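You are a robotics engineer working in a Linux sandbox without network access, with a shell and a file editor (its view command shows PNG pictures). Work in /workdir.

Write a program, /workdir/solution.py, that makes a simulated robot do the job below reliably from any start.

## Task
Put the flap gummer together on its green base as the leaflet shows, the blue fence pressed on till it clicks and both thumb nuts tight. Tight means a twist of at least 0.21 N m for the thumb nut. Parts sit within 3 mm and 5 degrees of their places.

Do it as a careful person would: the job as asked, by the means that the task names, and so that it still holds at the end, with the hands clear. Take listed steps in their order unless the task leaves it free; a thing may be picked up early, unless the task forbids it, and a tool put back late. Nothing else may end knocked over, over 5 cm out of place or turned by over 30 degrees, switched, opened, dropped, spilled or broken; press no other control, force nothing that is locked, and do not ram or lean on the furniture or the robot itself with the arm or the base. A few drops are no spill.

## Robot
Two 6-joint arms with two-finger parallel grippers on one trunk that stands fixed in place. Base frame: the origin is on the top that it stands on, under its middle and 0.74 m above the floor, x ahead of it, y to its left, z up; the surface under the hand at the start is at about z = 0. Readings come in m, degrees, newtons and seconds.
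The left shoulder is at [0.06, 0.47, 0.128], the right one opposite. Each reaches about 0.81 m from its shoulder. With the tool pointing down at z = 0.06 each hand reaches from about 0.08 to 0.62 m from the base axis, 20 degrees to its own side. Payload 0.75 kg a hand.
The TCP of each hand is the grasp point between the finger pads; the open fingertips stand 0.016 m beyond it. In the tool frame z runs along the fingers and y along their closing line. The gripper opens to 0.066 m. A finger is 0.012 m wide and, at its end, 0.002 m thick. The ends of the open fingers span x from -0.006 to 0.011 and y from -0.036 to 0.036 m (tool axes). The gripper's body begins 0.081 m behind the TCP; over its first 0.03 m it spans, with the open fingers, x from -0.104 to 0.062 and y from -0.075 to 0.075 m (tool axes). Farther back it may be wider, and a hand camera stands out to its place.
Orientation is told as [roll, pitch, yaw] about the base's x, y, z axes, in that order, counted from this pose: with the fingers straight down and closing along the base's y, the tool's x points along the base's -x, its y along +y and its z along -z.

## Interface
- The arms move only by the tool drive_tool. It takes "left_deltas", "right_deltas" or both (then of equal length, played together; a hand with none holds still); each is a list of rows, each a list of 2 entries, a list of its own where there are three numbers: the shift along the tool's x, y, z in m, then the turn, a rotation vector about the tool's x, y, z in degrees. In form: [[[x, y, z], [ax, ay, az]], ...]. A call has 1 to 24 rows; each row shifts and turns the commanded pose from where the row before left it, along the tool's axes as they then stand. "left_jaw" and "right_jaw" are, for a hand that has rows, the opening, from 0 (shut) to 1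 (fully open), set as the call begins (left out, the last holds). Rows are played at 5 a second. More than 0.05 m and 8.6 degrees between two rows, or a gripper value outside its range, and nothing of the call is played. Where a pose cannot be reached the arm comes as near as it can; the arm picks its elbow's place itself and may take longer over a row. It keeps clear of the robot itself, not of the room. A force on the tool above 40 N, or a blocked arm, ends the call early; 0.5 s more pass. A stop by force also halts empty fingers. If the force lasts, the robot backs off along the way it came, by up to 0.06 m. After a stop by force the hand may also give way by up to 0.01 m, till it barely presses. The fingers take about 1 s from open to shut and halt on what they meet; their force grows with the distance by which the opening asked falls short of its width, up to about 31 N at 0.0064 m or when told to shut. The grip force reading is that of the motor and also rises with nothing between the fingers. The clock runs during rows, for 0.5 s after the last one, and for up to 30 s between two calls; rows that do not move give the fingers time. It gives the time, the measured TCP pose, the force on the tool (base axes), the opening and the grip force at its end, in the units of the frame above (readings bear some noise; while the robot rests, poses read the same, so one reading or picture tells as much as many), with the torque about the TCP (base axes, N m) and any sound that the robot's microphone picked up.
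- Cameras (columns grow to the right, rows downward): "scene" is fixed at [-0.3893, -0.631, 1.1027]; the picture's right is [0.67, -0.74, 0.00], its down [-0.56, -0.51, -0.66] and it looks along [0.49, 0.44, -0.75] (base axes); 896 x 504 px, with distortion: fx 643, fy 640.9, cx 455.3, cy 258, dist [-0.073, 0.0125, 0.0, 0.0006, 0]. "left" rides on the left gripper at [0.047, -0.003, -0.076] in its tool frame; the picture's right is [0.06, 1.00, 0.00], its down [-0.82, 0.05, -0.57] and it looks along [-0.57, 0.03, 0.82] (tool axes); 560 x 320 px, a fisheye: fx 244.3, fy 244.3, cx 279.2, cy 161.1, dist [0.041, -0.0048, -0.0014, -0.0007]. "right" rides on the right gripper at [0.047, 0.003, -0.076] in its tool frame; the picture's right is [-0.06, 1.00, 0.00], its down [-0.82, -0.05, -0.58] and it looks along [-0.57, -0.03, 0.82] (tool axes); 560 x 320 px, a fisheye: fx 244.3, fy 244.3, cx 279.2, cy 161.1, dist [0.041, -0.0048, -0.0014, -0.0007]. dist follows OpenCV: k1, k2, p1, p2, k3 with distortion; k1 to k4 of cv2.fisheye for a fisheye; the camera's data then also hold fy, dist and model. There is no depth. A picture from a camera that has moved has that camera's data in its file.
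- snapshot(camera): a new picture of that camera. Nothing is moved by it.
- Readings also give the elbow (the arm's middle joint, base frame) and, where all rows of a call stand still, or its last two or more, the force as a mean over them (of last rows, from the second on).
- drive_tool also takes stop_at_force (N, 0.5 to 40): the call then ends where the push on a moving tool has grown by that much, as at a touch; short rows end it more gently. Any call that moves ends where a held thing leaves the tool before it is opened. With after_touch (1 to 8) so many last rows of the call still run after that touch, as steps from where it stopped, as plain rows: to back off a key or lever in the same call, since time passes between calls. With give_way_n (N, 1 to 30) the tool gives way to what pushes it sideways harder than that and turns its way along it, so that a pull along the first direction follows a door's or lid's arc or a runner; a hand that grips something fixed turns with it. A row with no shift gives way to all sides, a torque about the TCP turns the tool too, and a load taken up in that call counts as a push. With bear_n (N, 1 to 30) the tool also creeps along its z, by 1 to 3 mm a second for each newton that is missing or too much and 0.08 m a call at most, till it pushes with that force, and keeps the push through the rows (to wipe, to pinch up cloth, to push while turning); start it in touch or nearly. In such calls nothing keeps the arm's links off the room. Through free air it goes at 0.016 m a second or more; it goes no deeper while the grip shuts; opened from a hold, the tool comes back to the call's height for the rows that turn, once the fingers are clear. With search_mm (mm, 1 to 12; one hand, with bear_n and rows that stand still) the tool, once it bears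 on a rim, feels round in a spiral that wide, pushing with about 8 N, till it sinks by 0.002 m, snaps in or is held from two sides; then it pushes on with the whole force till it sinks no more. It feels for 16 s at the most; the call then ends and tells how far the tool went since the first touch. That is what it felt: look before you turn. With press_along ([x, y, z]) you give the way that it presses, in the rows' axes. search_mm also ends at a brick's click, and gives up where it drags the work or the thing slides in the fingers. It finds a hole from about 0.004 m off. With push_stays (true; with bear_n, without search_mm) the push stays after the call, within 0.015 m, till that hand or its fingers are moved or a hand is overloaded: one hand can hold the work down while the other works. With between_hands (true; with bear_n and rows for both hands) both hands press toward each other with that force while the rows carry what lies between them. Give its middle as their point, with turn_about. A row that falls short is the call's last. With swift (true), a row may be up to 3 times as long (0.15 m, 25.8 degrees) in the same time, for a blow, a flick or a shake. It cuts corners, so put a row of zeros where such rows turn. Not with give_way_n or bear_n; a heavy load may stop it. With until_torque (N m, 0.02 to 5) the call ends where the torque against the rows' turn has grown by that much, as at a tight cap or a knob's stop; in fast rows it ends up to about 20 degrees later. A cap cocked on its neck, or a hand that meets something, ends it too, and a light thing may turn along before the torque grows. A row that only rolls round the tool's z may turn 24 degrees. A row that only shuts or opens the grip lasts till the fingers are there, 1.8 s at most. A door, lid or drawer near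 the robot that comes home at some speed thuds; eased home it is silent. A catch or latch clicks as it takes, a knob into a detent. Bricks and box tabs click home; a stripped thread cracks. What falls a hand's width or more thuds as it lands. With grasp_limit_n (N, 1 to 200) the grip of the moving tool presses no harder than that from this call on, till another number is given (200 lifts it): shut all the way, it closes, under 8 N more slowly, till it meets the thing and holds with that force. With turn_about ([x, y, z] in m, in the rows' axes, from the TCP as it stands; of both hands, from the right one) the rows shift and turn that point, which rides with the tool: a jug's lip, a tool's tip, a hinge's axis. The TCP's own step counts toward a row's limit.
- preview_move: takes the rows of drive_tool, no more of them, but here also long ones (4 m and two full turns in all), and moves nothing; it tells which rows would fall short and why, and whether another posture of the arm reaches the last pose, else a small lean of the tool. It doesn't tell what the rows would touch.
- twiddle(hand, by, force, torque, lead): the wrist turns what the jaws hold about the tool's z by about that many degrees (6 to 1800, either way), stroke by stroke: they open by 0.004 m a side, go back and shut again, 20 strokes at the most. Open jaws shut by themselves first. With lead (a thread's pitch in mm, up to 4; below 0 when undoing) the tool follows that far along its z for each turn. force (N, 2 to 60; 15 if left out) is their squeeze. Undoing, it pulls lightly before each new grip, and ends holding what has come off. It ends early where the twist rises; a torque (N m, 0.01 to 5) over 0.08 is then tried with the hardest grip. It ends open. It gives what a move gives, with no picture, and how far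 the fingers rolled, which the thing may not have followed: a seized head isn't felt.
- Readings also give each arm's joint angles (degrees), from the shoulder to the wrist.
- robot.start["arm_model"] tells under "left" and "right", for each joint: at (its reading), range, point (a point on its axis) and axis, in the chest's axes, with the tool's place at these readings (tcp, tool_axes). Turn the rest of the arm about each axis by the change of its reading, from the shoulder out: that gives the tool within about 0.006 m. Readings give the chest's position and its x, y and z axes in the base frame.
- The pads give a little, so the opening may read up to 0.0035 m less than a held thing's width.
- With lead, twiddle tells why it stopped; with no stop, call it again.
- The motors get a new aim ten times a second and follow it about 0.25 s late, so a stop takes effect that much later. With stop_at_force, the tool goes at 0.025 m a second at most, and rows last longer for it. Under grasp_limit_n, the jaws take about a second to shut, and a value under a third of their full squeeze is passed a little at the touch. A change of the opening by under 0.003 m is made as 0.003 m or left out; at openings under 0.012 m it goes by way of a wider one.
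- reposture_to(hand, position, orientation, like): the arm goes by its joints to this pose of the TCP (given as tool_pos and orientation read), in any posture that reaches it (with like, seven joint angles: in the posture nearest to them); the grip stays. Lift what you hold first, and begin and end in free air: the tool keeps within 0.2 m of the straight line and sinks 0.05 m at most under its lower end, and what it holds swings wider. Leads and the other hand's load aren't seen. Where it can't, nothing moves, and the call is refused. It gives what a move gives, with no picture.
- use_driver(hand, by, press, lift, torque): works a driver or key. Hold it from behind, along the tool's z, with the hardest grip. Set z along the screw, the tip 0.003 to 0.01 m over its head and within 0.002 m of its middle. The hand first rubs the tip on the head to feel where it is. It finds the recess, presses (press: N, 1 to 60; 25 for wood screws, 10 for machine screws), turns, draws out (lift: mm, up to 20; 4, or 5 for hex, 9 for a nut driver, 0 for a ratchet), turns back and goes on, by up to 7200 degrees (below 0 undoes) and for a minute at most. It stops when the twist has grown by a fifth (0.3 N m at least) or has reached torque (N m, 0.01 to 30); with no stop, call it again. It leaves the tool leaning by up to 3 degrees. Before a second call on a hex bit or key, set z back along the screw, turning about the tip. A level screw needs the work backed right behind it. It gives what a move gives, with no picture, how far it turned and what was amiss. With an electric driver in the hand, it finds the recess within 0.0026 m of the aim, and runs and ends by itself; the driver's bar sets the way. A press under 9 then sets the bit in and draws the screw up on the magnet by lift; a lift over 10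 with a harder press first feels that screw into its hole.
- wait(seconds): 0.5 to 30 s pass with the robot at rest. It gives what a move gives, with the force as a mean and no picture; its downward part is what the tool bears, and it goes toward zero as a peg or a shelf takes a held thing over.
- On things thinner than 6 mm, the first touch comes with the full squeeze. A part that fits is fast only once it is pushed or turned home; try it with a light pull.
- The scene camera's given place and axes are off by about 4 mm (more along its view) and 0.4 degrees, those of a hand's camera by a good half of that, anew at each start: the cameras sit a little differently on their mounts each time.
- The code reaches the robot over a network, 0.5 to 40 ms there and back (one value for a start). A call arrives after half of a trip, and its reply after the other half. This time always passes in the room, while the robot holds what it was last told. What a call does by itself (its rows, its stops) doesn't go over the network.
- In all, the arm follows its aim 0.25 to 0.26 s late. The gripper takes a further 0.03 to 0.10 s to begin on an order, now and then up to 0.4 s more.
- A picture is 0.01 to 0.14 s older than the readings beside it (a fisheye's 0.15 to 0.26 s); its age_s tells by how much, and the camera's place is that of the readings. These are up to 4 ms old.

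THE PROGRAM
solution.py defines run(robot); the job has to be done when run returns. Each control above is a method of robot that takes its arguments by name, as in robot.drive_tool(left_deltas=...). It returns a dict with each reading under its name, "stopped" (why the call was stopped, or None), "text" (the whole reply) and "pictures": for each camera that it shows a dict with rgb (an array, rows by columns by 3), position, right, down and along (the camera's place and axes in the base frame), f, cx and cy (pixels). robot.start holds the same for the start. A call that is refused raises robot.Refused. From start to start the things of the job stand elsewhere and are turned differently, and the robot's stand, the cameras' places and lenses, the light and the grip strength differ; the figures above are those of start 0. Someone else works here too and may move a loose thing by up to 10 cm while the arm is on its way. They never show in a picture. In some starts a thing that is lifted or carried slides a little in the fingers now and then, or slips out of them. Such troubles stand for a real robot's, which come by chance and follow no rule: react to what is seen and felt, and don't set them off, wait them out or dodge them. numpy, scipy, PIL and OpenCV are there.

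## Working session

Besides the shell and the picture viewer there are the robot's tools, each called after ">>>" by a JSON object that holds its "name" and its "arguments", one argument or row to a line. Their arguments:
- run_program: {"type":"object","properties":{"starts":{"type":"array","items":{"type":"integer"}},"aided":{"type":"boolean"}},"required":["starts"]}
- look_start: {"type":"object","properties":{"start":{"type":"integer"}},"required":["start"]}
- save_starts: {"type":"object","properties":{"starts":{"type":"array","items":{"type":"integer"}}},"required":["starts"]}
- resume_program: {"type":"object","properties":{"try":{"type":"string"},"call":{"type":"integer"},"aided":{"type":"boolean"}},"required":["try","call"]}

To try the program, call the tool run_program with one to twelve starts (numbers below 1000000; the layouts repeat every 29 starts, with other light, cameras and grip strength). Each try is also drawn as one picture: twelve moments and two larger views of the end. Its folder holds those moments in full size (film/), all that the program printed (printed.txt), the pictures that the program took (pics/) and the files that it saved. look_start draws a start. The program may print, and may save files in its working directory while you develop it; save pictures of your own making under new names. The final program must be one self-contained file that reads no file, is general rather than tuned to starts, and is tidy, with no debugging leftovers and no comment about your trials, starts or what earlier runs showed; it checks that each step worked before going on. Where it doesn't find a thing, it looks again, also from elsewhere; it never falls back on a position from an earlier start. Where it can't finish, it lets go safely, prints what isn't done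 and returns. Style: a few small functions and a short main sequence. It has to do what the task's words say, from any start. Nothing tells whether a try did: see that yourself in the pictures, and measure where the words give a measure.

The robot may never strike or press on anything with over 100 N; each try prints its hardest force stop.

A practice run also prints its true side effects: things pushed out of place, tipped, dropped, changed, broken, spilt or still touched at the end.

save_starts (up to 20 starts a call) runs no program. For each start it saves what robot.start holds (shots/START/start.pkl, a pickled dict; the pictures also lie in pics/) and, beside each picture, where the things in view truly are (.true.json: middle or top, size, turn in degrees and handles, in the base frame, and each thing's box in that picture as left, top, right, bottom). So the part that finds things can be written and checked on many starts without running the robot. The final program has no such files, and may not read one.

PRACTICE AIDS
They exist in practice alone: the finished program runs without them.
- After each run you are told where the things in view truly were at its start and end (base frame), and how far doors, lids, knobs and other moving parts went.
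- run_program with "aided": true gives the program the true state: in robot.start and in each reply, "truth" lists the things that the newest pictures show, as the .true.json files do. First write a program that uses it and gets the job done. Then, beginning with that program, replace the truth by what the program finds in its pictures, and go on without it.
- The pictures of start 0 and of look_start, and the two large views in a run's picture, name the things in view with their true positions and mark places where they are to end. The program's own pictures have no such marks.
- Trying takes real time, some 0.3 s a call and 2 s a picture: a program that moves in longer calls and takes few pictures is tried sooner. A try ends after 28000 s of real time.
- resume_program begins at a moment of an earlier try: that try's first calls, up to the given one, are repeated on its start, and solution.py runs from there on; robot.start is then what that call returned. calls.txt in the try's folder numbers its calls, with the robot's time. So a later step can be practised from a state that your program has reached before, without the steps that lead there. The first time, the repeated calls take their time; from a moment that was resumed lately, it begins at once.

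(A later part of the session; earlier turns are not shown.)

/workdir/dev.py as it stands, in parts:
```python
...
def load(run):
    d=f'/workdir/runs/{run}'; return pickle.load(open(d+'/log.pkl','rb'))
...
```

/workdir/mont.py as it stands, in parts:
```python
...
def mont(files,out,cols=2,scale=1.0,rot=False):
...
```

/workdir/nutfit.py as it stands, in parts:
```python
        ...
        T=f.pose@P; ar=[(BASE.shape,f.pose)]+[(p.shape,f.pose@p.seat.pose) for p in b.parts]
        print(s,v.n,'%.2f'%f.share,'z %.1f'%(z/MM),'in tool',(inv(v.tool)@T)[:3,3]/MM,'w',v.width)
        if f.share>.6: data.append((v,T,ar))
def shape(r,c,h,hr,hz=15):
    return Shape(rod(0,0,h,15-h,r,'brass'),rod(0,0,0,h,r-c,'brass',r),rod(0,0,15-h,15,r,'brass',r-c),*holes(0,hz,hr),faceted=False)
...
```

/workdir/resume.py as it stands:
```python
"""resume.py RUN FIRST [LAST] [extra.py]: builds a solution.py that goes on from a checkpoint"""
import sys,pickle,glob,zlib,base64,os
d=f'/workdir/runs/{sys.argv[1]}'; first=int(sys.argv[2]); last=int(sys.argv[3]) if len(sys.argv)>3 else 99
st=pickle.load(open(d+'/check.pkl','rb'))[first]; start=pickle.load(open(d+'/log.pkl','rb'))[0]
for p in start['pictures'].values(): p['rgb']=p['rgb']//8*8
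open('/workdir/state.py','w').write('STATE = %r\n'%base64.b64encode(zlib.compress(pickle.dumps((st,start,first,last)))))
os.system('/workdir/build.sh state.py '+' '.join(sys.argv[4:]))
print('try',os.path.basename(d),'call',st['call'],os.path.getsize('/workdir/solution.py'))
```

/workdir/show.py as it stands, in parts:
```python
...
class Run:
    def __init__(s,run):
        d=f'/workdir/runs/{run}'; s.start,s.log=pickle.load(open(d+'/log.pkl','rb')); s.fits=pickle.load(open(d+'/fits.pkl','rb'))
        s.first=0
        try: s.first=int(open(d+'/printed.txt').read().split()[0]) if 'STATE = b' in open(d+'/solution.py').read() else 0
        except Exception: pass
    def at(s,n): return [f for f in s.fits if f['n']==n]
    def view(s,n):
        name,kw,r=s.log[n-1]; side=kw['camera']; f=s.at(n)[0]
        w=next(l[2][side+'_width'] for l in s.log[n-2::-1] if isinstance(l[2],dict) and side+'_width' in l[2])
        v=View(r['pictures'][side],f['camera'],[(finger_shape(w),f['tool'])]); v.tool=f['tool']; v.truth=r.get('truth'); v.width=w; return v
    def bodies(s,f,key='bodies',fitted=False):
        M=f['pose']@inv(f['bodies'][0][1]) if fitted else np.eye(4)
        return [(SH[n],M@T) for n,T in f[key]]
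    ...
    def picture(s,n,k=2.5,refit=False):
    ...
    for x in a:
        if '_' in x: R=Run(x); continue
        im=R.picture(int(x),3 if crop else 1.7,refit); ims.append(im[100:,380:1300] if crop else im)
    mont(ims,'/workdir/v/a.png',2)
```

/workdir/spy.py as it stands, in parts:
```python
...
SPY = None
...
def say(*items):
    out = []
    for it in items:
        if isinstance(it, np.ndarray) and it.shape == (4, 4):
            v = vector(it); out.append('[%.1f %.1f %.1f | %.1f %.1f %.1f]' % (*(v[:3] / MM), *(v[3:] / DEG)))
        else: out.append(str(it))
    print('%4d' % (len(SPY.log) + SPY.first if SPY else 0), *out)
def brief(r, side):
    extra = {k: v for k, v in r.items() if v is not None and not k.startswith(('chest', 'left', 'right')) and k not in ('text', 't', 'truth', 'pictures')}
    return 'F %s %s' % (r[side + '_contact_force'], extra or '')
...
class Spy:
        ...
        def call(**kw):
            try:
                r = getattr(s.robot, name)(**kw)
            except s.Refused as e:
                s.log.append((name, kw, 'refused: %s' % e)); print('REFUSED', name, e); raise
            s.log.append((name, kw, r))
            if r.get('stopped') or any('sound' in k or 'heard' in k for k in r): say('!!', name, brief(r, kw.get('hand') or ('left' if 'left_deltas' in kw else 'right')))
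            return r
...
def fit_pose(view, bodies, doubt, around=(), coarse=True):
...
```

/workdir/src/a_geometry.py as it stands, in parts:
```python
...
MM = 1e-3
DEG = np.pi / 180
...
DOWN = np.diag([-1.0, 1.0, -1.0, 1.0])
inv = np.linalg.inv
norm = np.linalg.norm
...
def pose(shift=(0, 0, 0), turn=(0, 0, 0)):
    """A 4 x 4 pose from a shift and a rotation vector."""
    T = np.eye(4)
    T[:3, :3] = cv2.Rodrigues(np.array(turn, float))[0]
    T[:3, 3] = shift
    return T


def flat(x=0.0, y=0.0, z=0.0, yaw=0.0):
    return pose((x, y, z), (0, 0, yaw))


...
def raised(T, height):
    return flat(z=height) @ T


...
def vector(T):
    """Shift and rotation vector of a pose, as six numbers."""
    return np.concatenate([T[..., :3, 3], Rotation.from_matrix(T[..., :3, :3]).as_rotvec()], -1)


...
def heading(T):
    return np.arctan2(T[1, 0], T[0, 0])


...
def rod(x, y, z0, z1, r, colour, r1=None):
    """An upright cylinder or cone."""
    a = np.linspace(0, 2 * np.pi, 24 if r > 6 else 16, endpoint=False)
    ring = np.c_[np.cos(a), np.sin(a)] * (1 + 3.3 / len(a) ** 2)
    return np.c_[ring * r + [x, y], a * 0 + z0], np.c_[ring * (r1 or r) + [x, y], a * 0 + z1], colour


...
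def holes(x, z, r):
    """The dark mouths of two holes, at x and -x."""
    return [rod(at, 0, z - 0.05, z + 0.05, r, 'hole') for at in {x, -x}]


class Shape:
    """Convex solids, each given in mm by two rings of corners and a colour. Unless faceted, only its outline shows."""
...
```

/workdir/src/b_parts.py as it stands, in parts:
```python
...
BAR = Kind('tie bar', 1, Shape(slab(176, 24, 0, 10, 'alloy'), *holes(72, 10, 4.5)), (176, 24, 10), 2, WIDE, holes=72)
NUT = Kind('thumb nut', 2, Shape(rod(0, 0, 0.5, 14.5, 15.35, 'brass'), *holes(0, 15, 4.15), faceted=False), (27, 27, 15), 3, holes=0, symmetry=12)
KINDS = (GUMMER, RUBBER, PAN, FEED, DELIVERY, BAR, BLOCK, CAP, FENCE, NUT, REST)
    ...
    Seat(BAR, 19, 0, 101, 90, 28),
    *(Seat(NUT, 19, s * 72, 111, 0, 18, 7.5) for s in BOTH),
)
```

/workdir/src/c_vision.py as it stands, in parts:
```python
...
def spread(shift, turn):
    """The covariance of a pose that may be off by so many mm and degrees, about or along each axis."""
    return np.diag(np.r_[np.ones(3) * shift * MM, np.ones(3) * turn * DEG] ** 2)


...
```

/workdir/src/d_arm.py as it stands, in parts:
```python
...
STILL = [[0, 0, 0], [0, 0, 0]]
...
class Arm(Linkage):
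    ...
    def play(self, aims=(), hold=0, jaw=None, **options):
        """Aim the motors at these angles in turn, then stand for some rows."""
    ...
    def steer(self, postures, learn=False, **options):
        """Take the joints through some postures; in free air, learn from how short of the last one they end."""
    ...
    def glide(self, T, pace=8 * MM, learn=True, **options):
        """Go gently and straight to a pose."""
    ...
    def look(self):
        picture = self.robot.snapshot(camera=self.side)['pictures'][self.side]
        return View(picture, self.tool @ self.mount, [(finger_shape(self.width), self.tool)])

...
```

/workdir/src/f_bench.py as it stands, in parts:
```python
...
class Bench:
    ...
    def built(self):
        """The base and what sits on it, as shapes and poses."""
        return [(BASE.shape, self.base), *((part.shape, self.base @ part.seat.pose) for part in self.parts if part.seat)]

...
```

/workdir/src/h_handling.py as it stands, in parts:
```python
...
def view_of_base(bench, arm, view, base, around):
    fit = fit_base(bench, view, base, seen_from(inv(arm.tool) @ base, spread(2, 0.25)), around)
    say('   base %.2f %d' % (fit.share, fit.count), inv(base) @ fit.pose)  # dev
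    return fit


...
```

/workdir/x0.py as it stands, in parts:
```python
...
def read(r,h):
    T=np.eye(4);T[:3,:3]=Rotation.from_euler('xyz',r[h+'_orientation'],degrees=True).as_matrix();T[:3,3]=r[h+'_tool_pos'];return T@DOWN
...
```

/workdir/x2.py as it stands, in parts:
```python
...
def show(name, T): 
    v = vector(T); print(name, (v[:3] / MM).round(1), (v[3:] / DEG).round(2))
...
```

```bash
cd /workdir; grep -v '^$' runs/018_start22/printed.txt | grep -v " shut\| back\| aim\|  base" | cut -c1-200 | head -130 | tail -112
```

```text
 704    held 0.75 78 [-3.4 0.0 5.5 | -0.0 -1.5 -0.0]
 707    held 0.64 63 [-3.0 0.1 5.4 | -0.0 -1.4 0.0]
 707   over entry [-0.1 0.5 24.5 | 0.3 0.4 -0.3]
 709    held 0.63 63 [-2.9 0.0 5.2 | -0.0 -1.5 -0.0]
 709   over entry [-0.6 1.0 4.7 | 0.1 -0.0 0.1]
 709       trim [ 0.    0.    0.    0.29 -0.07 -0.  ] [ 0.6 -0.9 -0.  -0.1]
 710       trim [ 0.    0.    0.   -0.04  0.09  0.08] [ 0.1  0.4  0.  -0.1]
 711   dipped [-0.6 -0.7 -4.2 | 0.7 -0.9 0.0] F [-1.5, 1.5, 3.8] 
 712    lowered -1 [-0.7 -0.9 6.3 | -0.7 0.4 0.1] F [0.6, -1.8, 6.8] 
 713    lowered -4 [-1.3 -1.1 5.6 | -0.6 1.0 0.1] F [-3.5, 1.6, 14.9] 
 714 !! drive_tool F [-1.0, 0.7, -0.5] {'stopped': 'stopped in row 4 (left hand): it sank and bears again, or is held from two sides; the commanded pose is now the measured one', 'the left tool went s
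 714       bear 6 {'search_mm': 3} F [-1.0, 0.7, -0.5] {'stopped': 'stopped in row 4 (left hand): it sank and bears again, or is held from two sides; the commanded pose is now the measured one', 'the 
 714   caught 0 [3.1 0.1 -3.6 | -0.4 0.5 0.8] F [-1.0, 0.7, -0.5] {'stopped': 'stopped in row 4 (left hand): it sank and bears again, or is held from two sides; the commanded pose is now the measured 
 715    lowered -6 [3.2 0.1 -3.7 | -0.2 -0.3 0.3] F [-5.3, 7.6, -1.1] 
 716    lowered -9 [3.2 0.0 -3.7 | -0.2 -0.3 -0.1] F [-2.1, 4.0, 10.3] 
 717 relaxed lag [ 0.  -0.7 -0.8  0.   0.2  0. ] T [0.02, -0.05, -0.03] w 30.0 g 33.0 F [0.7, -0.5, -4.5]  [(0.126, 117.0)]
 719  turned lag [ 0.  -0.7 -0.7  0.1  0.1  0.7] T [-0.02, -0.04, 0.1] w 30.8 g 8.8 F [-0.5, -0.2, -5.2]  [(0.125, -157.0)]
 722   nut 0.76 [-0.4 0.9 6.5 | -0.2 -0.1 -0.0] in tool [-1.3  1.1 23. ]
 725  turned lag [-0.2 -0.1 -0.7  0.1 -0.   0.7] T [-0.08, 0.0, 0.12] w 29.6 g 8.3 F [-2.9, 2.9, 0.3]  [(0.124, -77.0)]
 728   nut 0.81 [-0.4 0.8 5.6 | -0.2 -0.1 -0.0] in tool [-0.5  1.2 23.8]
 731  turned lag [ 0.2 -0.1 -0.4  0.   0.3  0.9] T [-0.01, -0.02, 0.06] w 29.6 g 6.2 F [-0.2, -0.7, -0.8]  [(0.123, 12.0)]
 734   nut 0.81 [-0.3 0.7 4.6 | -0.2 -0.1 -0.0] in tool [ 1.   0.9 21.4]
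 737  turned lag [-0.1 -0.1 -0.4 -0.   0.2  0.7] T [0.0, 0.02, 0.1] w 30.0 g 8.7 F [0.5, 0.0, 0.6]  [(0.122, 94.0)]
 740   nut 0.78 [-0.3 0.7 3.9 | -0.1 -0.0 0.0] in tool [ 0.6 -1.2 21.3]
 743  turned lag [ 0.2 -0.1 -0.4  0.3 -0.   0.4] T [-0.03, -0.01, 0.04] w 30.8 g 7.7 F [-1.2, 0.4, 0.3]  [(0.121, 175.0)]
 746   nut 0.83 [-0.3 0.6 2.9 | -0.1 -0.0 -0.0] in tool [ 1.4  0.1 21.5]
 749  turned lag [-0.1 -0.1 -0.3  0.  -0.   0.5] T [-0.05, 0.02, 0.09] w 30.0 g 7.3 F [0.8, -0.8, 2.5]  [(0.12, -106.0)]
 752   nut 0.71 [-0.3 0.6 2.1 | -0.1 -0.1 0.0] in tool [-0.3 -0.4 21.6]
 755  turned lag [-1.  -0.3  0.1 -0.4  2.   0.8] T [0.1, -0.09, 0.33] w 27.4 g 5.2 F [14.6, -9.0, -8.2]  [(0.12, 77.0)]
 758   nut 0.63 [-0.3 0.4 1.7 | -0.1 -0.1 0.0] in tool [ 2.3  2.4 19.2]
 761  last lag [-0.3 -0.7 -1.1  0.1  0.2  1.2] T [-0.08, -0.02, 0.19] w 29.3 g 33.1 F [-1.1, 0.7, -1.1]  [(0.12, 77.0)]
 762  last lag [-0.2 -0.7 -1.1 -0.   0.2  1.4] T [-0.07, 0.0, 0.21] w 29.3 g 32.8 F [-1.2, 0.2, -1.8]  [(0.12, 77.0)]
 763  last lag [-0.3 -0.7 -1.1  0.1  0.2  0.8] T [0.04, -0.14, 0.24] w 29.3 g 32.8 F [-0.7, 0.5, -1.0]  [(0.12, 75.0)]
 764  last lag [-0.3 -0.7 -1.   0.1  0.1  1.4] T [-0.06, 0.03, 0.29] w 29.3 g 32.5 F [-0.3, -0.8, -1.1]  [(0.12, 74.0)]
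 765  last lag [-0.2 -0.7 -1.   0.   0.1  1.3] T [-0.05, 0.08, 0.27] w 29.3 g 33.2 F [-0.3, -0.6, -0.4]  [(0.12, 72.0)]
 766  last lag [-0.3 -0.7 -1.   0.1  0.1  1.3] T [-0.03, 0.05, 0.31] w 29.3 g 32.7 F [0.7, -0.1, -0.4]  [(0.12, 70.0)]
 767  last lag [-0.2 -0.7 -1.1 -0.   0.2  1.3] T [-0.01, 0.16, 0.28] w 29.3 g 32.4 F [0.1, 0.0, -0.4]  [(0.12, 68.0)]
 768  last lag [-0.2 -0.7 -1.  -0.   0.1  1.4] T [-0.09, -0.01, 0.28] w 29.3 g 32.7 F [0.3, 0.6, -1.6]  [(0.12, 66.0)]
 769  last lag [-0.3 -0.7 -1.   0.1  0.1  0.9] T [0.08, -0.08, 0.33] w 29.3 g 33.0 F [0.0, -0.1, -1.1]  [(0.12, 64.0)]
 770  last lag [-0.3 -0.7 -1.1  0.1  0.2  1.1] T [-0.08, -0.04, 0.36] w 29.3 g 33.0 F [-1.4, 0.6, -3.8]  [(0.12, 62.0)]
 771  last lag [-0.3 -0.7 -1.   0.1  0.1  1.2] T [-0.05, -0.05, 0.31] w 29.3 g 33.1 F [-1.3, 1.3, -3.8]  [(0.12, 60.0)]
 772  last lag [-0.3 -0.7 -1.   0.1  0.1  1.4] T [-0.07, 0.07, 0.34] w 29.3 g 33.2 F [1.1, -1.1, -2.3]  [(0.12, 59.0)]
 773  eased lag [-0.3 -0.7 -1.   0.1  0.1  0. ] T [0.2, 0.05, 0.03] w 29.3 g 33.0 F [1.0, -1.7, 0.2]  [(0.12, 59.0)]
 777   check base 0.72 part 0.77 0.87 62 [-0.8 0.6 0.6 | 0.3 -0.2 0.2]
 777 MOVE thumb nut left score -11.7 relay grip [-4.8 0.0 19.6 | 0.0 -34.0 0.0] from [61.9 76.6 0.0 | 0.0 0.0 0.1] to [461.0 125.0 0.0 | -0.0 -0.0 -113.7]
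 781    follow 0.86 0.82 68 [2.4 -2.9 -2.4 | 0.3 -0.4 0.4]
 783    follow 0.82 0.72 76 [-0.3 -0.3 -0.2 | 0.3 -0.3 -0.1]
 785    follow 0.79 0.63 78 [0.9 0.5 1.1 | 0.4 -0.4 -1.5]
 785       trim [ 0.    0.    0.   -0.26 -0.51  2.16] [ 1.  -1.6 -0.  -1.4]
 786       trim [ 0.    0.    0.   -0.12 -0.26 -0.11] [ 0.5 -0.8 -0.   0.3]
 787    grasp miss [-0.7 1.3 -0.1 | 0.4 -0.6 -1.0]
 788    width 29.6 [-1.0 0.0 -0.3 | 0.0 -0.6 0.0]
 790    held 0.37 35 [-1.7 0.1 0.2 | -0.0 2.4 -0.0]
 790    held WIDE 0.64 53 [-7.3 0.3 8.2 | -0.0 3.9 -0.0]
 792    held 0.54 45 [-7.4 0.2 8.0 | -0.1 3.6 -0.0]
 792    held WIDE 0.75 66 [-7.9 0.2 10.5 | -0.0 -2.1 -0.0]
 794    lowered -1 [-0.6 -0.8 -1.9 | 0.0 0.3 -0.2] F [0.4, -1.0, 1.5] 
 795    lowered -4 [-0.2 -0.6 -4.2 | 0.0 0.2 -0.2] F [-5.4, 2.0, 2.2] 
 796    lowered -6 [-0.3 1.2 -4.2 | 0.4 0.1 0.1] F [-1.1, 0.3, 2.2] 
 797    lowered -8 [-0.0 1.6 -4.3 | 0.5 -0.3 0.3] F [1.8, 0.8, 5.1] 
 800 MOVE thumb nut left score -0.1 seat grip [1.0 0.0 19.0 | 0.0 0.0 0.0] from [462.4 124.4 -2.8 | -0.0 -0.0 -113.4] to [328.6 75.4 111.0 | 0.0 0.0 90.2]
 802    follow 0.95 0.91 85 [-11.4 -0.9 4.2 | 0.1 -0.1 0.5]
 804    follow 0.91 0.84 89 [-0.0 -0.3 -0.1 | -0.0 0.2 1.9]
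 806    follow 0.91 0.83 100 [0.1 -0.1 -0.3 | -0.2 0.2 1.8]
 806       trim [ 0.    0.    0.   -0.19 -0.46 -1.92] [ 0.9 -1.5 -0.   2.1]
 807       trim [ 0.    0.    0.    0.51 -0.07 -0.12] [ 1.3  1.2 -0.  -0. ]
 808       trim [ 0.    0.    0.    0.17 -0.05  0.09] [ 0.5  0.3 -0.  -0.1]
 810    grasp miss [-0.2 0.8 -1.2 | -0.3 0.2 0.1]
 811    width 29.3 [-0.1 0.0 -1.2 | 0.0 0.2 0.0]
 813    held 0.85 86 [-1.8 0.1 1.6 | -0.0 -1.7 -0.0]
 816    held 0.50 54 [-1.6 0.2 1.3 | -0.1 -1.5 -0.0]
 816   over entry [-1.3 3.6 25.1 | 0.5 0.2 0.2]
 818    held 0.46 52 [-1.9 0.1 1.5 | -0.1 -1.6 -0.0]
 818   over entry [-0.6 -1.4 6.0 | -0.1 -0.0 0.1]
 818       trim [ 0.    0.    0.   -0.21  0.35  0.1 ] [ 0.6  1.4  0.  -0.1]
 819       trim [ 0.    0.    0.    0.04 -0.38  0.02] [-1.1 -1.  -0.  -0. ]
 820       trim [ 0.    0.    0.   -0.16 -0.21 -0.17] [-1.   0.1  0.   0.2]
 821       trim [ 0.    0.    0.   -0.12  0.05  0.23] [-0.1  0.5  0.  -0.2]
 822   dipped [-0.4 -0.8 -4.2 | 1.0 -1.5 0.2] F [-2.0, 1.9, 3.3] 
 823    lowered -1 [-1.2 -1.3 6.4 | -0.6 0.7 -0.0] F [4.0, -3.7, 3.9] 
 824    lowered -4 [-1.7 -1.3 5.8 | -0.5 1.1 0.1] F [1.4, 0.0, 13.5] 
 825       bear 6 {'search_mm': 3} F [-3.1, 4.9, 7.8] {'the left tool went since the first touch': [0.0007, 0.0012, -0.0001]}
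 825   caught 0 [-0.3 -1.8 5.9 | 0.2 0.5 -1.1] F [-3.1, 4.9, 7.8] {'the left tool went since the first touch': [0.0007, 0.0012, -0.0001]}
 827   caught 1 [-1.3 -3.1 5.9 | -0.3 -0.2 1.6] F [-5.1, 7.0, 11.1] 
 828 !! drive_tool F [1.2, -2.4, 2.7] {'stopped': 'stopped in row 4 (left hand): it sank and bears again, or is held from two sides; the commanded pose is now the measured one', 'the left tool went si
 828       bear 6 {'search_mm': 3} F [1.2, -2.4, 2.7] {'stopped': 'stopped in row 4 (left hand): it sank and bears again, or is held from two sides; the commanded pose is now the measured one', 'the l
 828   caught 2 [3.2 0.5 -3.7 | -0.4 -0.6 2.1] F [1.2, -2.4, 2.7] {'stopped': 'stopped in row 4 (left hand): it sank and bears again, or is held from two sides; the commanded pose is now the measured 
 829    lowered -6 [3.1 0.5 -3.6 | 0.1 -0.5 0.4] F [-7.2, 10.3, -2.2] 
 830    lowered -9 [3.1 0.4 -3.7 | 0.1 -0.4 0.1] F [-0.8, 3.7, 5.6] 
 831    lowered -11 [3.1 0.3 -3.7 | 0.1 -0.4 0.1] F [-0.4, 5.0, 10.9] 
 832 relaxed lag [-0.  -1.1 -0.8 -0.1  0.   0. ] T [0.09, -0.01, -0.01] w 29.3 g 33.3 F [1.7, -2.5, -3.1]  [(0.126, 15.0), (0.12, 59.0)]
 834  turned lag [ 0.  -1.  -0.8 -0.   0.3  0.2] T [-0.08, -0.04, 0.09] w 29.6 g 8.0 F [0.7, -1.0, -7.0]  [(0.125, 89.0), (0.12, 59.0)]
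 837   nut 0.78 [-0.2 0.3 6.5 | -0.1 0.0 0.0] in tool [ 0.1 -0.1 20.9]
 839  turned lag [-0.  -0.9 -0.4  0.1 -0.2  0.3] T [0.11, 0.06, 0.14] w 29.6 g 8.0 F [-0.3, -2.9, 0.8]  [(0.124, 178.0), (0.12, 59.0)]
 842   nut 0.76 [-0.3 0.3 5.5 | -0.0 0.0 -0.0] in tool [-0.4  1.  22.9]
 845  turned lag [-0.1 -0.2 -0.6 -0.2 -0.3  0.6] T [0.02, 0.03, 0.09] w 29.6 g 6.3 F [-0.1, 0.5, 2.0]  [(0.123, -92.0), (0.12, 59.0)]
 848   nut 0.75 [-0.3 0.1 4.7 | -0.0 -0.0 -0.0] in tool [-1.3  0.  26.5]
 851  turned lag [ 0.3 -0.3 -0.4  0.  -0.3  0.6] T [0.01, 0.13, 0.11] w 29.6 g 6.4 F [-0.1, -1.7, 4.5]  [(0.122, -1.0), (0.12, 60.0)]
 854   nut 0.81 [-0.2 -0.3 3.8 | 0.1 0.0 -0.0] in tool [ 1.3  0.2 20.9]
 856  turned lag [ 0.3 -0.3 -0.5  0.1 -0.1  0.7] T [-0.05, 0.04, 0.17] w 29.6 g 7.5 F [-0.2, -1.4, -0.1]  [(0.121, 89.0), (0.12, 60.0)]
 859   nut 0.77 [-0.2 -0.2 3.0 | 0.0 0.0 -0.0] in tool [ 1.7  0.4 21. ]
 861  last lag [ 0.  -0.4 -0.4 -0.1 -0.3  0.5] T [0.13, -0.2, 0.09] w 30.0 g 32.7 F [-0.4, 0.1, 0.4]  [(0.121, 87.0), (0.12, 60.0)]
 862  last lag [ 0.1 -0.4 -0.4 -0.1 -0.2  0.8] T [-0.01, -0.01, 0.09] w 30.0 g 33.3 F [-1.3, 1.5, -0.3]  [(0.121, 86.0), (0.12, 60.0)]
 863  last lag [ 0.1 -0.4 -0.4 -0.1 -0.2  0.5] T [0.01, 0.1, 0.1] w 30.0 g 32.7 F [0.0, -0.9, 0.0]  [(0.121, 84.0), (0.12, 60.0)]
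 864  last lag [ 0.1 -0.4 -0.4 -0.1 -0.2  0.8] T [-0.04, 0.08, 0.1] w 30.0 g 33.3 F [-1.5, 0.1, 0.2]  [(0.121, 82.0), (0.12, 60.0)]
 865  last lag [ 0.1 -0.4 -0.4 -0.2 -0.2  0.4] T [0.03, 0.1, 0.13] w 30.0 g 33.5 F [-0.6, -1.2, 0.7]  [(0.121, 79.0), (0.12, 60.0)]
 866  last lag [ 0.  -0.4 -0.4 -0.1 -0.2  0.6] T [0.11, -0.12, 0.07] w 30.0 g 33.1 F [0.3, -0.4, 0.3]  [(0.121, 78.0), (0.12, 60.0)]
 867  last lag [ 0.  -0.4 -0.4 -0.1 -0.2  0.7] T [0.03, 0.02, 0.09] w 30.0 g 32.7 F [-0.4, -0.1, 0.4]  [(0.121, 76.0), (0.12, 60.0)]
 868  last lag [ 0.  -0.4 -0.3 -0.1 -0.2  0.4] T [0.02, 0.07, 0.15] w 30.0 g 32.9 F [-0.8, -1.2, -0.6]  [(0.121, 73.0), (0.12, 60.0)]
 869  last lag [ 0.1 -0.4 -0.4 -0.2 -0.1  0.9] T [0.04, 0.06, 0.14] w 30.0 g 33.2 F [-0.5, 0.6, 0.2]  [(0.121, 72.0), (0.12, 60.0)]
 870  last lag [ 0.  -0.4 -0.4 -0.2 -0.1  0.6] T [0.03, 0.1, 0.1] w 30.0 g 33.1 F [-0.8, -0.9, 0.4]  [(0.121, 70.0), (0.12, 60.0)]
 871  last lag [ 0.  -0.4 -0.5 -0.1 -0.   0.3] T [0.2, 0.01, 0.13] w 30.0 g 33.1 F [-0.2, -1.6, 1.3]  [(0.121, 67.0), (0.12, 60.0)]
```

```bash
cd /workdir && cat > fixshow.py <<'E'
s=open('/workdir/show.py').read()
s=s[:s.index("        s.first=0")]+s[s.index("    def at(s,n)"):]
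s=s.replace("R.picture(int(x),","R.picture(int(x)-first,").replace("if '_' in x: R=Run(x); continue","if '_' in x: R=Run(x); ck=pickle.load(open(f'/workdir/runs/{x}/check.pkl','rb')); first=0 if 0 in ck or not ck else min(c['call'] for c in ck.values()); continue")
s=s.replace("im[100:,380:1300] if crop else im","cv2.resize(im[250:850,480:1200],None,fx=.8,fy=.8) if crop else im").replace("mont(ims,'/workdir/v/a.png',2)","mont(ims,'/workdir/v/a.png',3 if crop else 2)")
open('/workdir/show.py','w').write(s)
E
python fixshow.py; rm fixshow.py; sed -n 1,22p runs/018_start22/printed.txt | cut -c1-150; python show.py c 018_start22 701 704 707 785 790 792 806 813 816
```

```text
 672 MOVE thumb nut right score -3.3 relay grip [1.0 0.0 19.0 | 0.0 0.0 0.0] from [376.2 -99.4 0.5 | 0.0 0.0 130.0] to [276.8 -21.6 0.0 | 0.0 0.0 165.
 675    follow 0.93 0.88 78 [-0.1 2.1 0.8 | 0.1 0.0 1.4]
 677    follow 0.88 0.83 89 [0.1 0.9 -0.1 | 0.1 0.0 2.0]
 679    follow 0.89 0.78 104 [0.4 -0.1 0.2 | 0.1 0.2 1.5]
 679       trim [ 0.    0.    0.    0.28  0.   -1.26] [-0.7  0.6  0.   1.2]
 680       trim [0.   0.   0.   0.13 0.2  0.  ] [-0.8 -0.3  0.  -0.1]
 680    grasp miss [-0.3 1.0 1.1 | 0.0 0.0 0.1]
 681    width 30.0 [0.5 0.0 1.0 | 0.0 0.2 0.0]
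 683    held 0.81 87 [-1.7 -0.2 3.7 | 0.1 -1.1 -0.0]
 685    held 0.79 86 [-1.9 -0.3 4.0 | 0.1 -1.2 -0.0]
 687    lowered -1 [-0.3 1.4 -2.2 | 0.3 0.0 0.1] F [0.6, -1.4, 5.1] 
 690 MOVE thumb nut left score -0.0 seat grip [1.0 0.0 19.0 | 0.0 0.0 0.0] from [276.7 -23.1 -0.7 | 0.0 0.0 165.2] to [328.0 219.1 111.0 | 0.0 0.0 90.
 694    follow 0.94 0.89 76 [-5.1 0.7 -0.6 | -0.0 -0.0 0.2]
 696    follow 0.92 0.83 92 [-0.2 -0.2 0.5 | -0.1 0.2 0.7]
 698    follow 0.90 0.79 103 [-0.2 -1.0 -0.3 | -0.2 0.1 0.1]
 698       trim [ 0.    0.    0.   -0.04 -0.26 -0.14] [ 0.3 -0.9 -0.   0.2]
 701    grasp miss [-0.6 0.2 1.8 | -0.1 -0.1 -0.0]
 702    width 30.0 [-0.4 0.0 3.6 | 0.0 -0.1 0.0]
 704    held 0.75 78 [-3.4 0.0 5.5 | -0.0 -1.5 -0.0]
 707    held 0.64 63 [-3.0 0.1 5.4 | -0.0 -1.4 0.0]
 707    base 0.68 316 [1.1 -0.6 -0.6 | 0.1 -0.1 0.1]
 707   over entry [-0.1 0.5 24.5 | 0.3 0.4 -0.3]Traceback (most recent call last):
  File "/workdir/show.py", line 32, in <module>
    im=R.picture(int(x)-first,3 if crop else 1.7,refit); ims.append(cv2.resize(im[250:850,480:1200],None,fx=.8,fy=.8) if crop else im)
  File "/workdir/show.py", line 17, in picture
    v=s.view(n); best={}
  File "/workdir/show.py", line 8, in view
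    name,kw,r=s.log[n-1]; side=kw['camera']; f=s.at(n)[0]
                               ~~^^^^^^^^^^
KeyError: 'camera'
```

```bash
cd /workdir && python show.py c 018_start22 698 704 707 785 790 792 806 813 816
```

```text
(no output)
```

View /workdir/v/a.png

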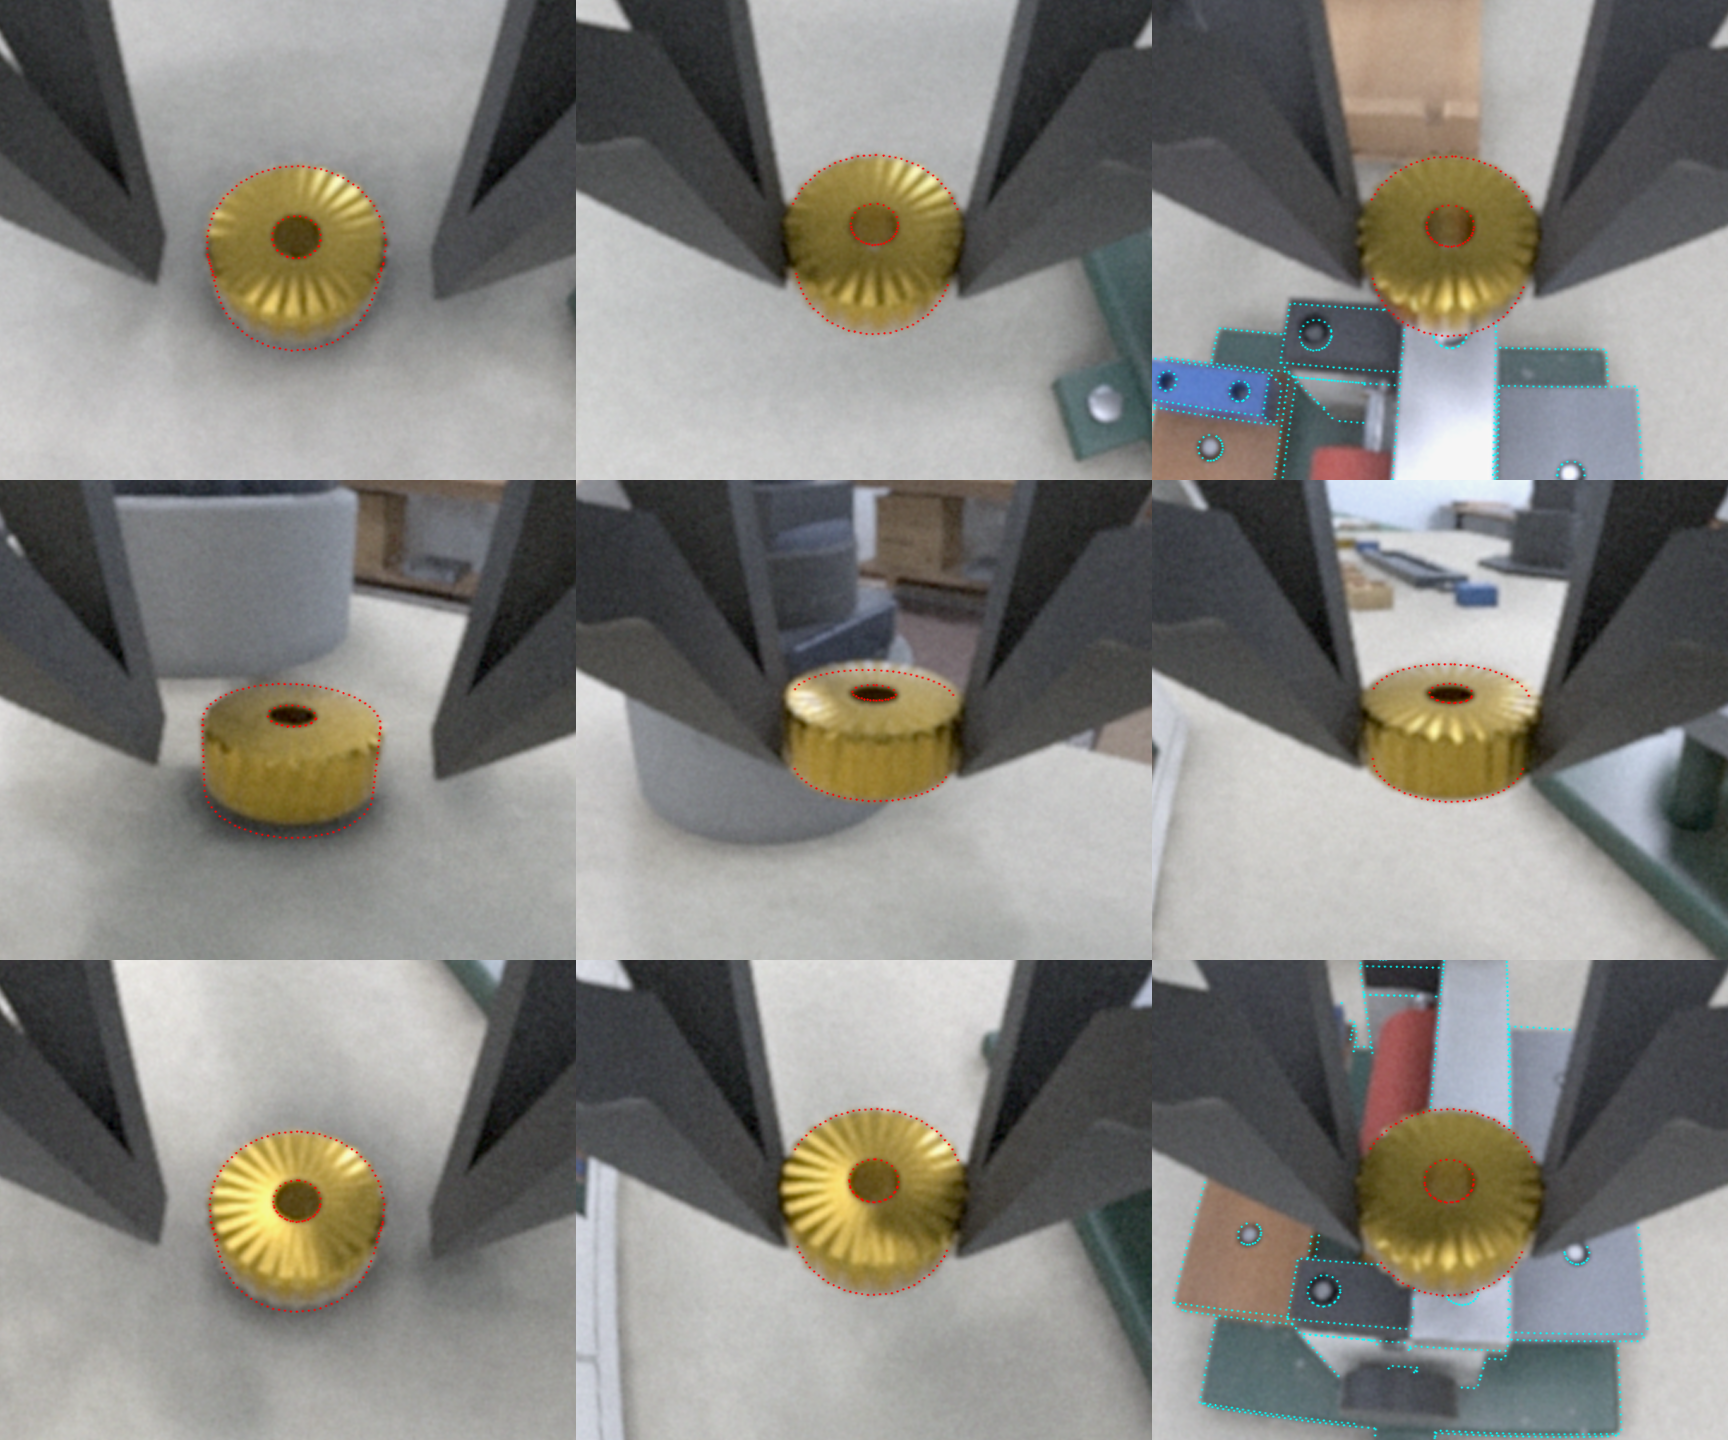

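```bash
cd /workdir && cat > nutfit2.py <<'E'
exec(open('nutfit.py').read().split('def shape')[0].replace("print(s,v.n,","(s,v.n,"))
from show import Run
R=Run('018_start22'); side=[]
for n in (781,783,785,790,792):
    f=R.at(n-672)[-1]; side.append((R.view(n-672),f['pose'],R.bodies(f,'around')))
def shape(r,z0,z1,hz,hr=4.15): return Shape(rod(0,0,z0,z1,r,'brass'),rod(0,0,z1,hz,6,'brass'),*holes(0,hz,hr),faceted=False) if hz>z1 else Shape(rod(0,0,z0,z1,r,'brass'),*holes(0,hz,hr),faceted=False)
for par in [(15.35,.5,14.5,15),(15.2,2,15,15),(15.2,3,15,15),(15.35,2,15,15),(15.35,3,15,15),(15.2,1.5,14.5,15),(15.2,2.5,14.5,15),(15.2,1,14,15),(15.2,1,14,14.5),(15.35,1,14,15),(15.2,1.5,14,14.5)]:
    sh=shape(*par); out=[[],[]]
    for v,T,ar in data:
        f=fit_pose(v,[(sh,T)],spread(3,3),ar,coarse=False); f=fit_pose(v,[(sh,f.pose)],spread(3,3),ar,coarse=False)
        U=inv(v.tool)[:3,:3]@T[:3,:3]; d=vector(inv(T)@f.pose)
        out[.028<v.width<.031].append([f.share,*(U@d[:3]/MM)[[0,2]],(U@d[3:]/DEG)[1]])
    ss=[]
    for v,T,ar in side:
        f=fit_pose(v,[(sh,T)],spread(3,3),ar); f=fit_pose(v,[(sh,f.pose)],spread(3,3),ar,coarse=False); ss.append(f.share)
    print(par,'open',np.median(out[0],0).round(2),'held',np.mean(out[1],0).round(2),np.std(out[1],0)[2].round(1),'side',np.round(ss,2),((inv(v.tool)@f.pose)[:3,3]/MM).round(1))
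E
python nutfit2.py
```

```text
(15.35, 0.5, 14.5, 15) open [ 0.83  0.24 -0.75  0.83] held [ 0.82 -0.86  0.5  -0.08] 0.7 side [0.85 0.84 0.81 0.72 0.69] [-1.8  0.5 30.2]
(15.2, 2, 15, 15) open [ 0.83  0.85 -0.72  1.93] held [ 0.87 -1.26  1.29  0.02] 0.5 side [0.85 0.81 0.75 0.81 0.96] [ 2.7 -0.  23.8]
(15.2, 3, 15, 15) open [ 0.85 -0.25  0.35  0.93] held [ 0.87 -0.61  0.59  0.91] 0.5 side [0.86 0.86 0.85 0.77 0.98] [ 4.9 -0.1 20.5]
(15.35, 2, 15, 15) open [0.82 0.32 0.19 1.83] held [ 0.86 -1.75  2.07 -0.13] 0.6 side [0.84 0.81 0.75 0.8  0.96] [ 2.4 -0.  24.3]
(15.35, 3, 15, 15) open [ 0.82 -0.86  1.45  1.4 ] held [ 0.87 -1.14  1.43  0.71] 0.6 side [0.87 0.86 0.8  0.75 0.96] [ 4.6 -0.1 21. ]
(15.2, 1.5, 14.5, 15) open [ 0.82  0.74 -1.2   0.74] held [ 0.86 -1.36  0.8  -1.19] 0.6 side [0.88 0.83 0.81 0.82 0.86] [ 0.9  0.2 25.9]
(15.2, 2.5, 14.5, 15) open [ 0.84  0.3  -0.6   0.27] held [ 0.88 -0.81  0.23 -0.46] 0.5 side [0.84 0.8  0.8  0.8  0.95] [ 3.4 -0.  22.1]
(15.2, 1, 14, 15) open [ 0.82  0.52 -1.6  -0.88] held [ 0.86 -1.43  0.32 -2.37] 0.5 side [0.88 0.86 0.81 0.75 0.68] [-0.9  1.  28.4]
(15.2, 1, 14, 14.5) open [ 0.83  0.69 -1.69  0.73] held [ 0.86 -1.32  0.29 -1.2 ] 0.6 side [0.88 0.83 0.81 0.8  0.86] [ 0.7  0.2 25.5]
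(15.35, 1, 14, 15) open [ 0.83  0.08 -0.8  -0.7 ] held [ 0.87 -1.74  0.91 -2.25] 0.5 side [0.88 0.85 0.81 0.72 0.73] [-0.9  1.  28.6]
(15.2, 1.5, 14, 14.5) open [ 0.82  0.69 -1.64  0.72] held [ 0.87 -1.07  0.03 -0.84] 0.6 side [0.85 0.83 0.79 0.8  0.93] [ 1.9  0.1 23.5]
```

```bash
cd /workdir && python - <<'E'
def sub(f,a,b):
    s=open(f).read(); assert s.count(a)==1,(f,a,s.count(a)); open(f,'w').write(s.replace(a,b))
sub('src/b_parts.py',"Shape(rod(0, 0, 0.5, 14.5, 15.35, 'brass'), *holes(0, 15, 4.15), faceted=False), (27, 27, 15), 3, holes=0, symmetry=12)",
"Shape(rod(0, 0, 3, 15, 15.15, 'brass'), rod(0, 0, 0, 3, 8, 'brass'), *holes(0, 15, 4.15), faceted=False),\n           (27, 27, 15), 3.5, holes=0, symmetry=12)")
sub('src/b_parts.py',"111, 0, 18, 7.5)","111, 0, 18, 7)")
E
cat > xnut.py <<'E'
def truth(arm):
    return [(t['centre'][2], t['yaw']) for t in arm.reply.get('truth', []) if 'nut' in t['name'] and t['centre'][2] > .1], [(t['centre'][:2], t['yaw']) for t in arm.reply.get('truth', []) if 'tie' in t['name']]
def roll(arm, turn, pace, **options):
    count = int(abs(turn) / pace + .999)
    why = arm.call('drive_tool', **{arm.side + '_deltas': [[[0, 0, 0], [0, 0, turn / count]]] * count + [STILL]}, **options)
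    if not why: arm.command = arm.command + np.eye(6)[5] * turn * DEG
    return why
def state(arm, what):
    say(what, 'q5 %.1f' % (arm.read[5] / DEG), 'lag', ((arm.command - arm.read) / DEG).round(1), 'T', arm.reply[arm.side + '_wrist_torque'][2], 'w %.1f' % (arm.width / MM), brief(arm.reply, arm.side)[:130], truth(arm))
def tighten(arm, goal):
    bench = SPY.bench
    arm.steer([arm.q]); state(arm, 'relaxed')
    place = inv(bench.base) @ goal; place = flat(.019, np.sign(place[1, 3]) * .072, .111); rise = 7 * MM
    snug = 0
    limits = [.3, .3, .3] if place[1, 3] > 0 else [.3, .3, .45, .6, .8, 1.1]
    for stroke in range(15):
        arm.play(hold=1, jaw=0); q5 = arm.read[5]
        why = roll(arm, 60 if snug else 140 - arm.command[5] / DEG, 3 if snug else 16, until_torque=limits[snug]); state(arm, ' turned %.0f' % ((arm.read[5] - q5) / DEG))
        snug += bool(why or snug)
        arm.play(hold=1, jaw=arm.span + 9 * MM)
        roll(arm, -140 - arm.command[5] / DEG, 23)
        view = arm.look()
        base = view_of_base(bench, arm, view, bench.base, [(NUT.shape, bench.base @ raised(place, rise))]).pose
        fit = fit_pose(view, [(NUT.shape, base @ raised(place, rise))], spread([.5, .5, 2], .3), [(s, base @ inv(bench.base) @ T) for s, T in bench.built()])
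        rise = (inv(base @ place) @ fit.pose)[2, 3]
        say('  nut %.2f' % fit.share, inv(base @ place) @ fit.pose, 'in tool', (inv(arm.tool) @ fit.pose)[:3, 3].round(4) * 1000)
        aim = flat(*fit.pose[:3, 3] + [0, 0, .5 * MM], heading(arm.tool @ DOWN)) @ NUT.grips[0]
        if norm((inv(arm.tool) @ aim)[:3, 3]) > 1.5 * MM:
            arm.glide(aim, hold=1); say('  aim', inv(arm.tool) @ aim)
        if snug == len(limits): break
    arm.play(hold=1, jaw=0)
    if place[1, 3] > 0:
        for k in range(5): roll(arm, -3, 3); state(arm, 'undo')
_resumed = resumed
def resumed(bench, first, last):
    SPY.bench = bench
    _resumed(bench, first, last)
E
sed -i "s/print('\\\\n' \* 40 + 'cpu'/print(' ' * 1500 + 'cpu'/" spy.py; grep -n "cpu" spy.py; python resume.py 017_start22 13 99 xnut.py
```

```text
83:        print(' ' * 1500 + 'cpu', round(_time.process_time()), 'calls', len(SPY.log))
try 017_start22 call 672 789737
```

>>> {"name": "resume_program", "arguments": {
  "try": "017_start22",
  "call": 672,
  "aided": true
}}

```text
start 22: the program ran to its end; ended at 1510 s after 244 calls; force stops 0; side effects: none; picture: runs/019_start22/film.png
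truly, at the start (base frame, m): paste pan middle [0.396, 0.34, 0.011], turned -88.0 degrees; bearing block middle [0.118, 0.214, 0.018], turned -48.0 degrees; bearing block middle [0.239, -0.045, 0.018], turned -51.0 degrees; bearing block middle [0.319, -0.114, 0.018], turned 19.0 degrees; bearing block middle [0.458, -0.096, 0.018], turned -168.0 degrees; gumming roller middle [0.147, 0.319, 0.019], turned -7.0 degrees; rubber roller middle [0.44, 0.37, 0.018], turned -88.0 degrees; feed board middle [0.401, 0.56, 0.01], turned -81.0 degrees; delivery board middle [0.591, 0.472, 0.005], turned -170.0 degrees; bearing cap middle [0.45, 0.123, 0.008], turned -122.0 degrees; bearing cap middle [0.443, -0.03, 0.008], turned 86.0 degrees; tie bar middle [0.492, 0.33, 0.005], turned -89.0 degrees; paper fence middle [0.447, -0.196, 0.008], turned 65.0 degrees; thumb nut middle [0.066, 0.078, 0.008], turned 138.0 degrees; thumb nut middle [0.378, -0.099, 0.008], turned 163.0 degrees; letter a block middle [0.383, -0.47, 0.012], turned -88.0 degrees
truly, at the end (base frame, m): paste pan middle [0.316, 0.15, 0.026], turned 91.0 degrees; bearing block middle [0.312, 0.078, 0.067], turned -90.0 degrees; bearing block middle [0.311, 0.223, 0.03], turned 90.0 degrees; bearing block middle [0.312, 0.222, 0.068], turned -90.0 degrees; bearing block middle [0.312, 0.078, 0.03], turned 90.0 degrees; gumming roller middle [0.312, 0.142, 0.043], turned -90.0 degrees; rubber roller middle [0.312, 0.151, 0.081], turned -90.0 degrees; feed board middle [0.252, 0.149, 0.062], turned -90.0 degrees; delivery board middle [0.373, 0.149, 0.057], turned -90.0 degrees; bearing cap middle [0.313, 0.223, 0.094], turned 90.0 degrees; bearing cap middle [0.313, 0.078, 0.093], turned -90.0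 degrees; tie bar middle [0.332, 0.15, 0.107], turned -90.0 degrees; paper fence middle [0.252, 0.207, 0.07], turned -90.0 degrees; thumb nut middle [0.331, 0.078, 0.118], turned 107.0 degrees; thumb nut middle [0.331, 0.222, 0.12], turned -154.0 degrees; roller rest middle [0.282, 0.435, 0.018], turned -90.0 degrees
1.  -0.4 -0.2  0.4 -0.5  1.3] T 0.14 w 26.2 F [-4.9, 2.2, -0.3]  ([(0.119, 111.0), (0.12, -154.0)], [([0.332, 0.15], -90.0)])
 898    base 0.54 371 [0.5 0.2 -0.4 | -0.1 -0.1 0.3]
 898   nut 0.64 [-0.5 0.4 0.3 | -0.0 -0.0 -0.0] in tool [ 1.4  0.6 20.6]
 900  turned 59 q5 -80.9 lag [ 1.  -0.3 -0.3  0.4 -0.5  0.9] T 0.07 w 26.2 F [-3.3, -1.1, 3.4]  ([(0.119, 109.0), (0.12, -154.0)], [([0.332, 0.15], -90.0)])
 903    base 0.54 379 [0.6 0.1 -0.8 | -0.1 -0.1 0.2]
 903   nut 0.70 [-0.5 0.4 0.5 | -0.0 -0.0 0.0] in tool [ 0.6 -0.7 20.2]
 905  turned 58 q5 -81.9 lag [-0.3 -0.3 -0.4 -0.3  0.4  1.9] T 0.43 w 29.6 F [0.9, -1.8, 0.1]  ([(0.119, 107.0), (0.12, -154.0)], [([0.332, 0.15], -90.0)])
 908    base 0.54 374 [0.7 0.2 -0.5 | -0.0 -0.1 0.2]
 908   nut 0.66 [-0.4 0.2 0.6 | -0.0 -0.0 0.0] in tool [ 2.3  1.7 20.2]
 909   aim [-0.6 -0.4 6.4 | -0.5 -0.5 0.5]
 914    base 0.67 495 [0.9 -0.8 -0.5 | -0.3 -0.1 0.0]
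 914   check base 0.67 part 0.80 0.89 69 [-0.6 0.7 -0.2 | 1.7 0.1 0.3]
                                                                                                                                                                                                                                                                                                                                                                                                                                                                                                                                                                                                                                                                                                                                                                                                                                                                                                                                                                                                                                                                                                                                                                                                                                                                                                                                                                                                                                                                                                                                                            cpu 47 calls 244
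```

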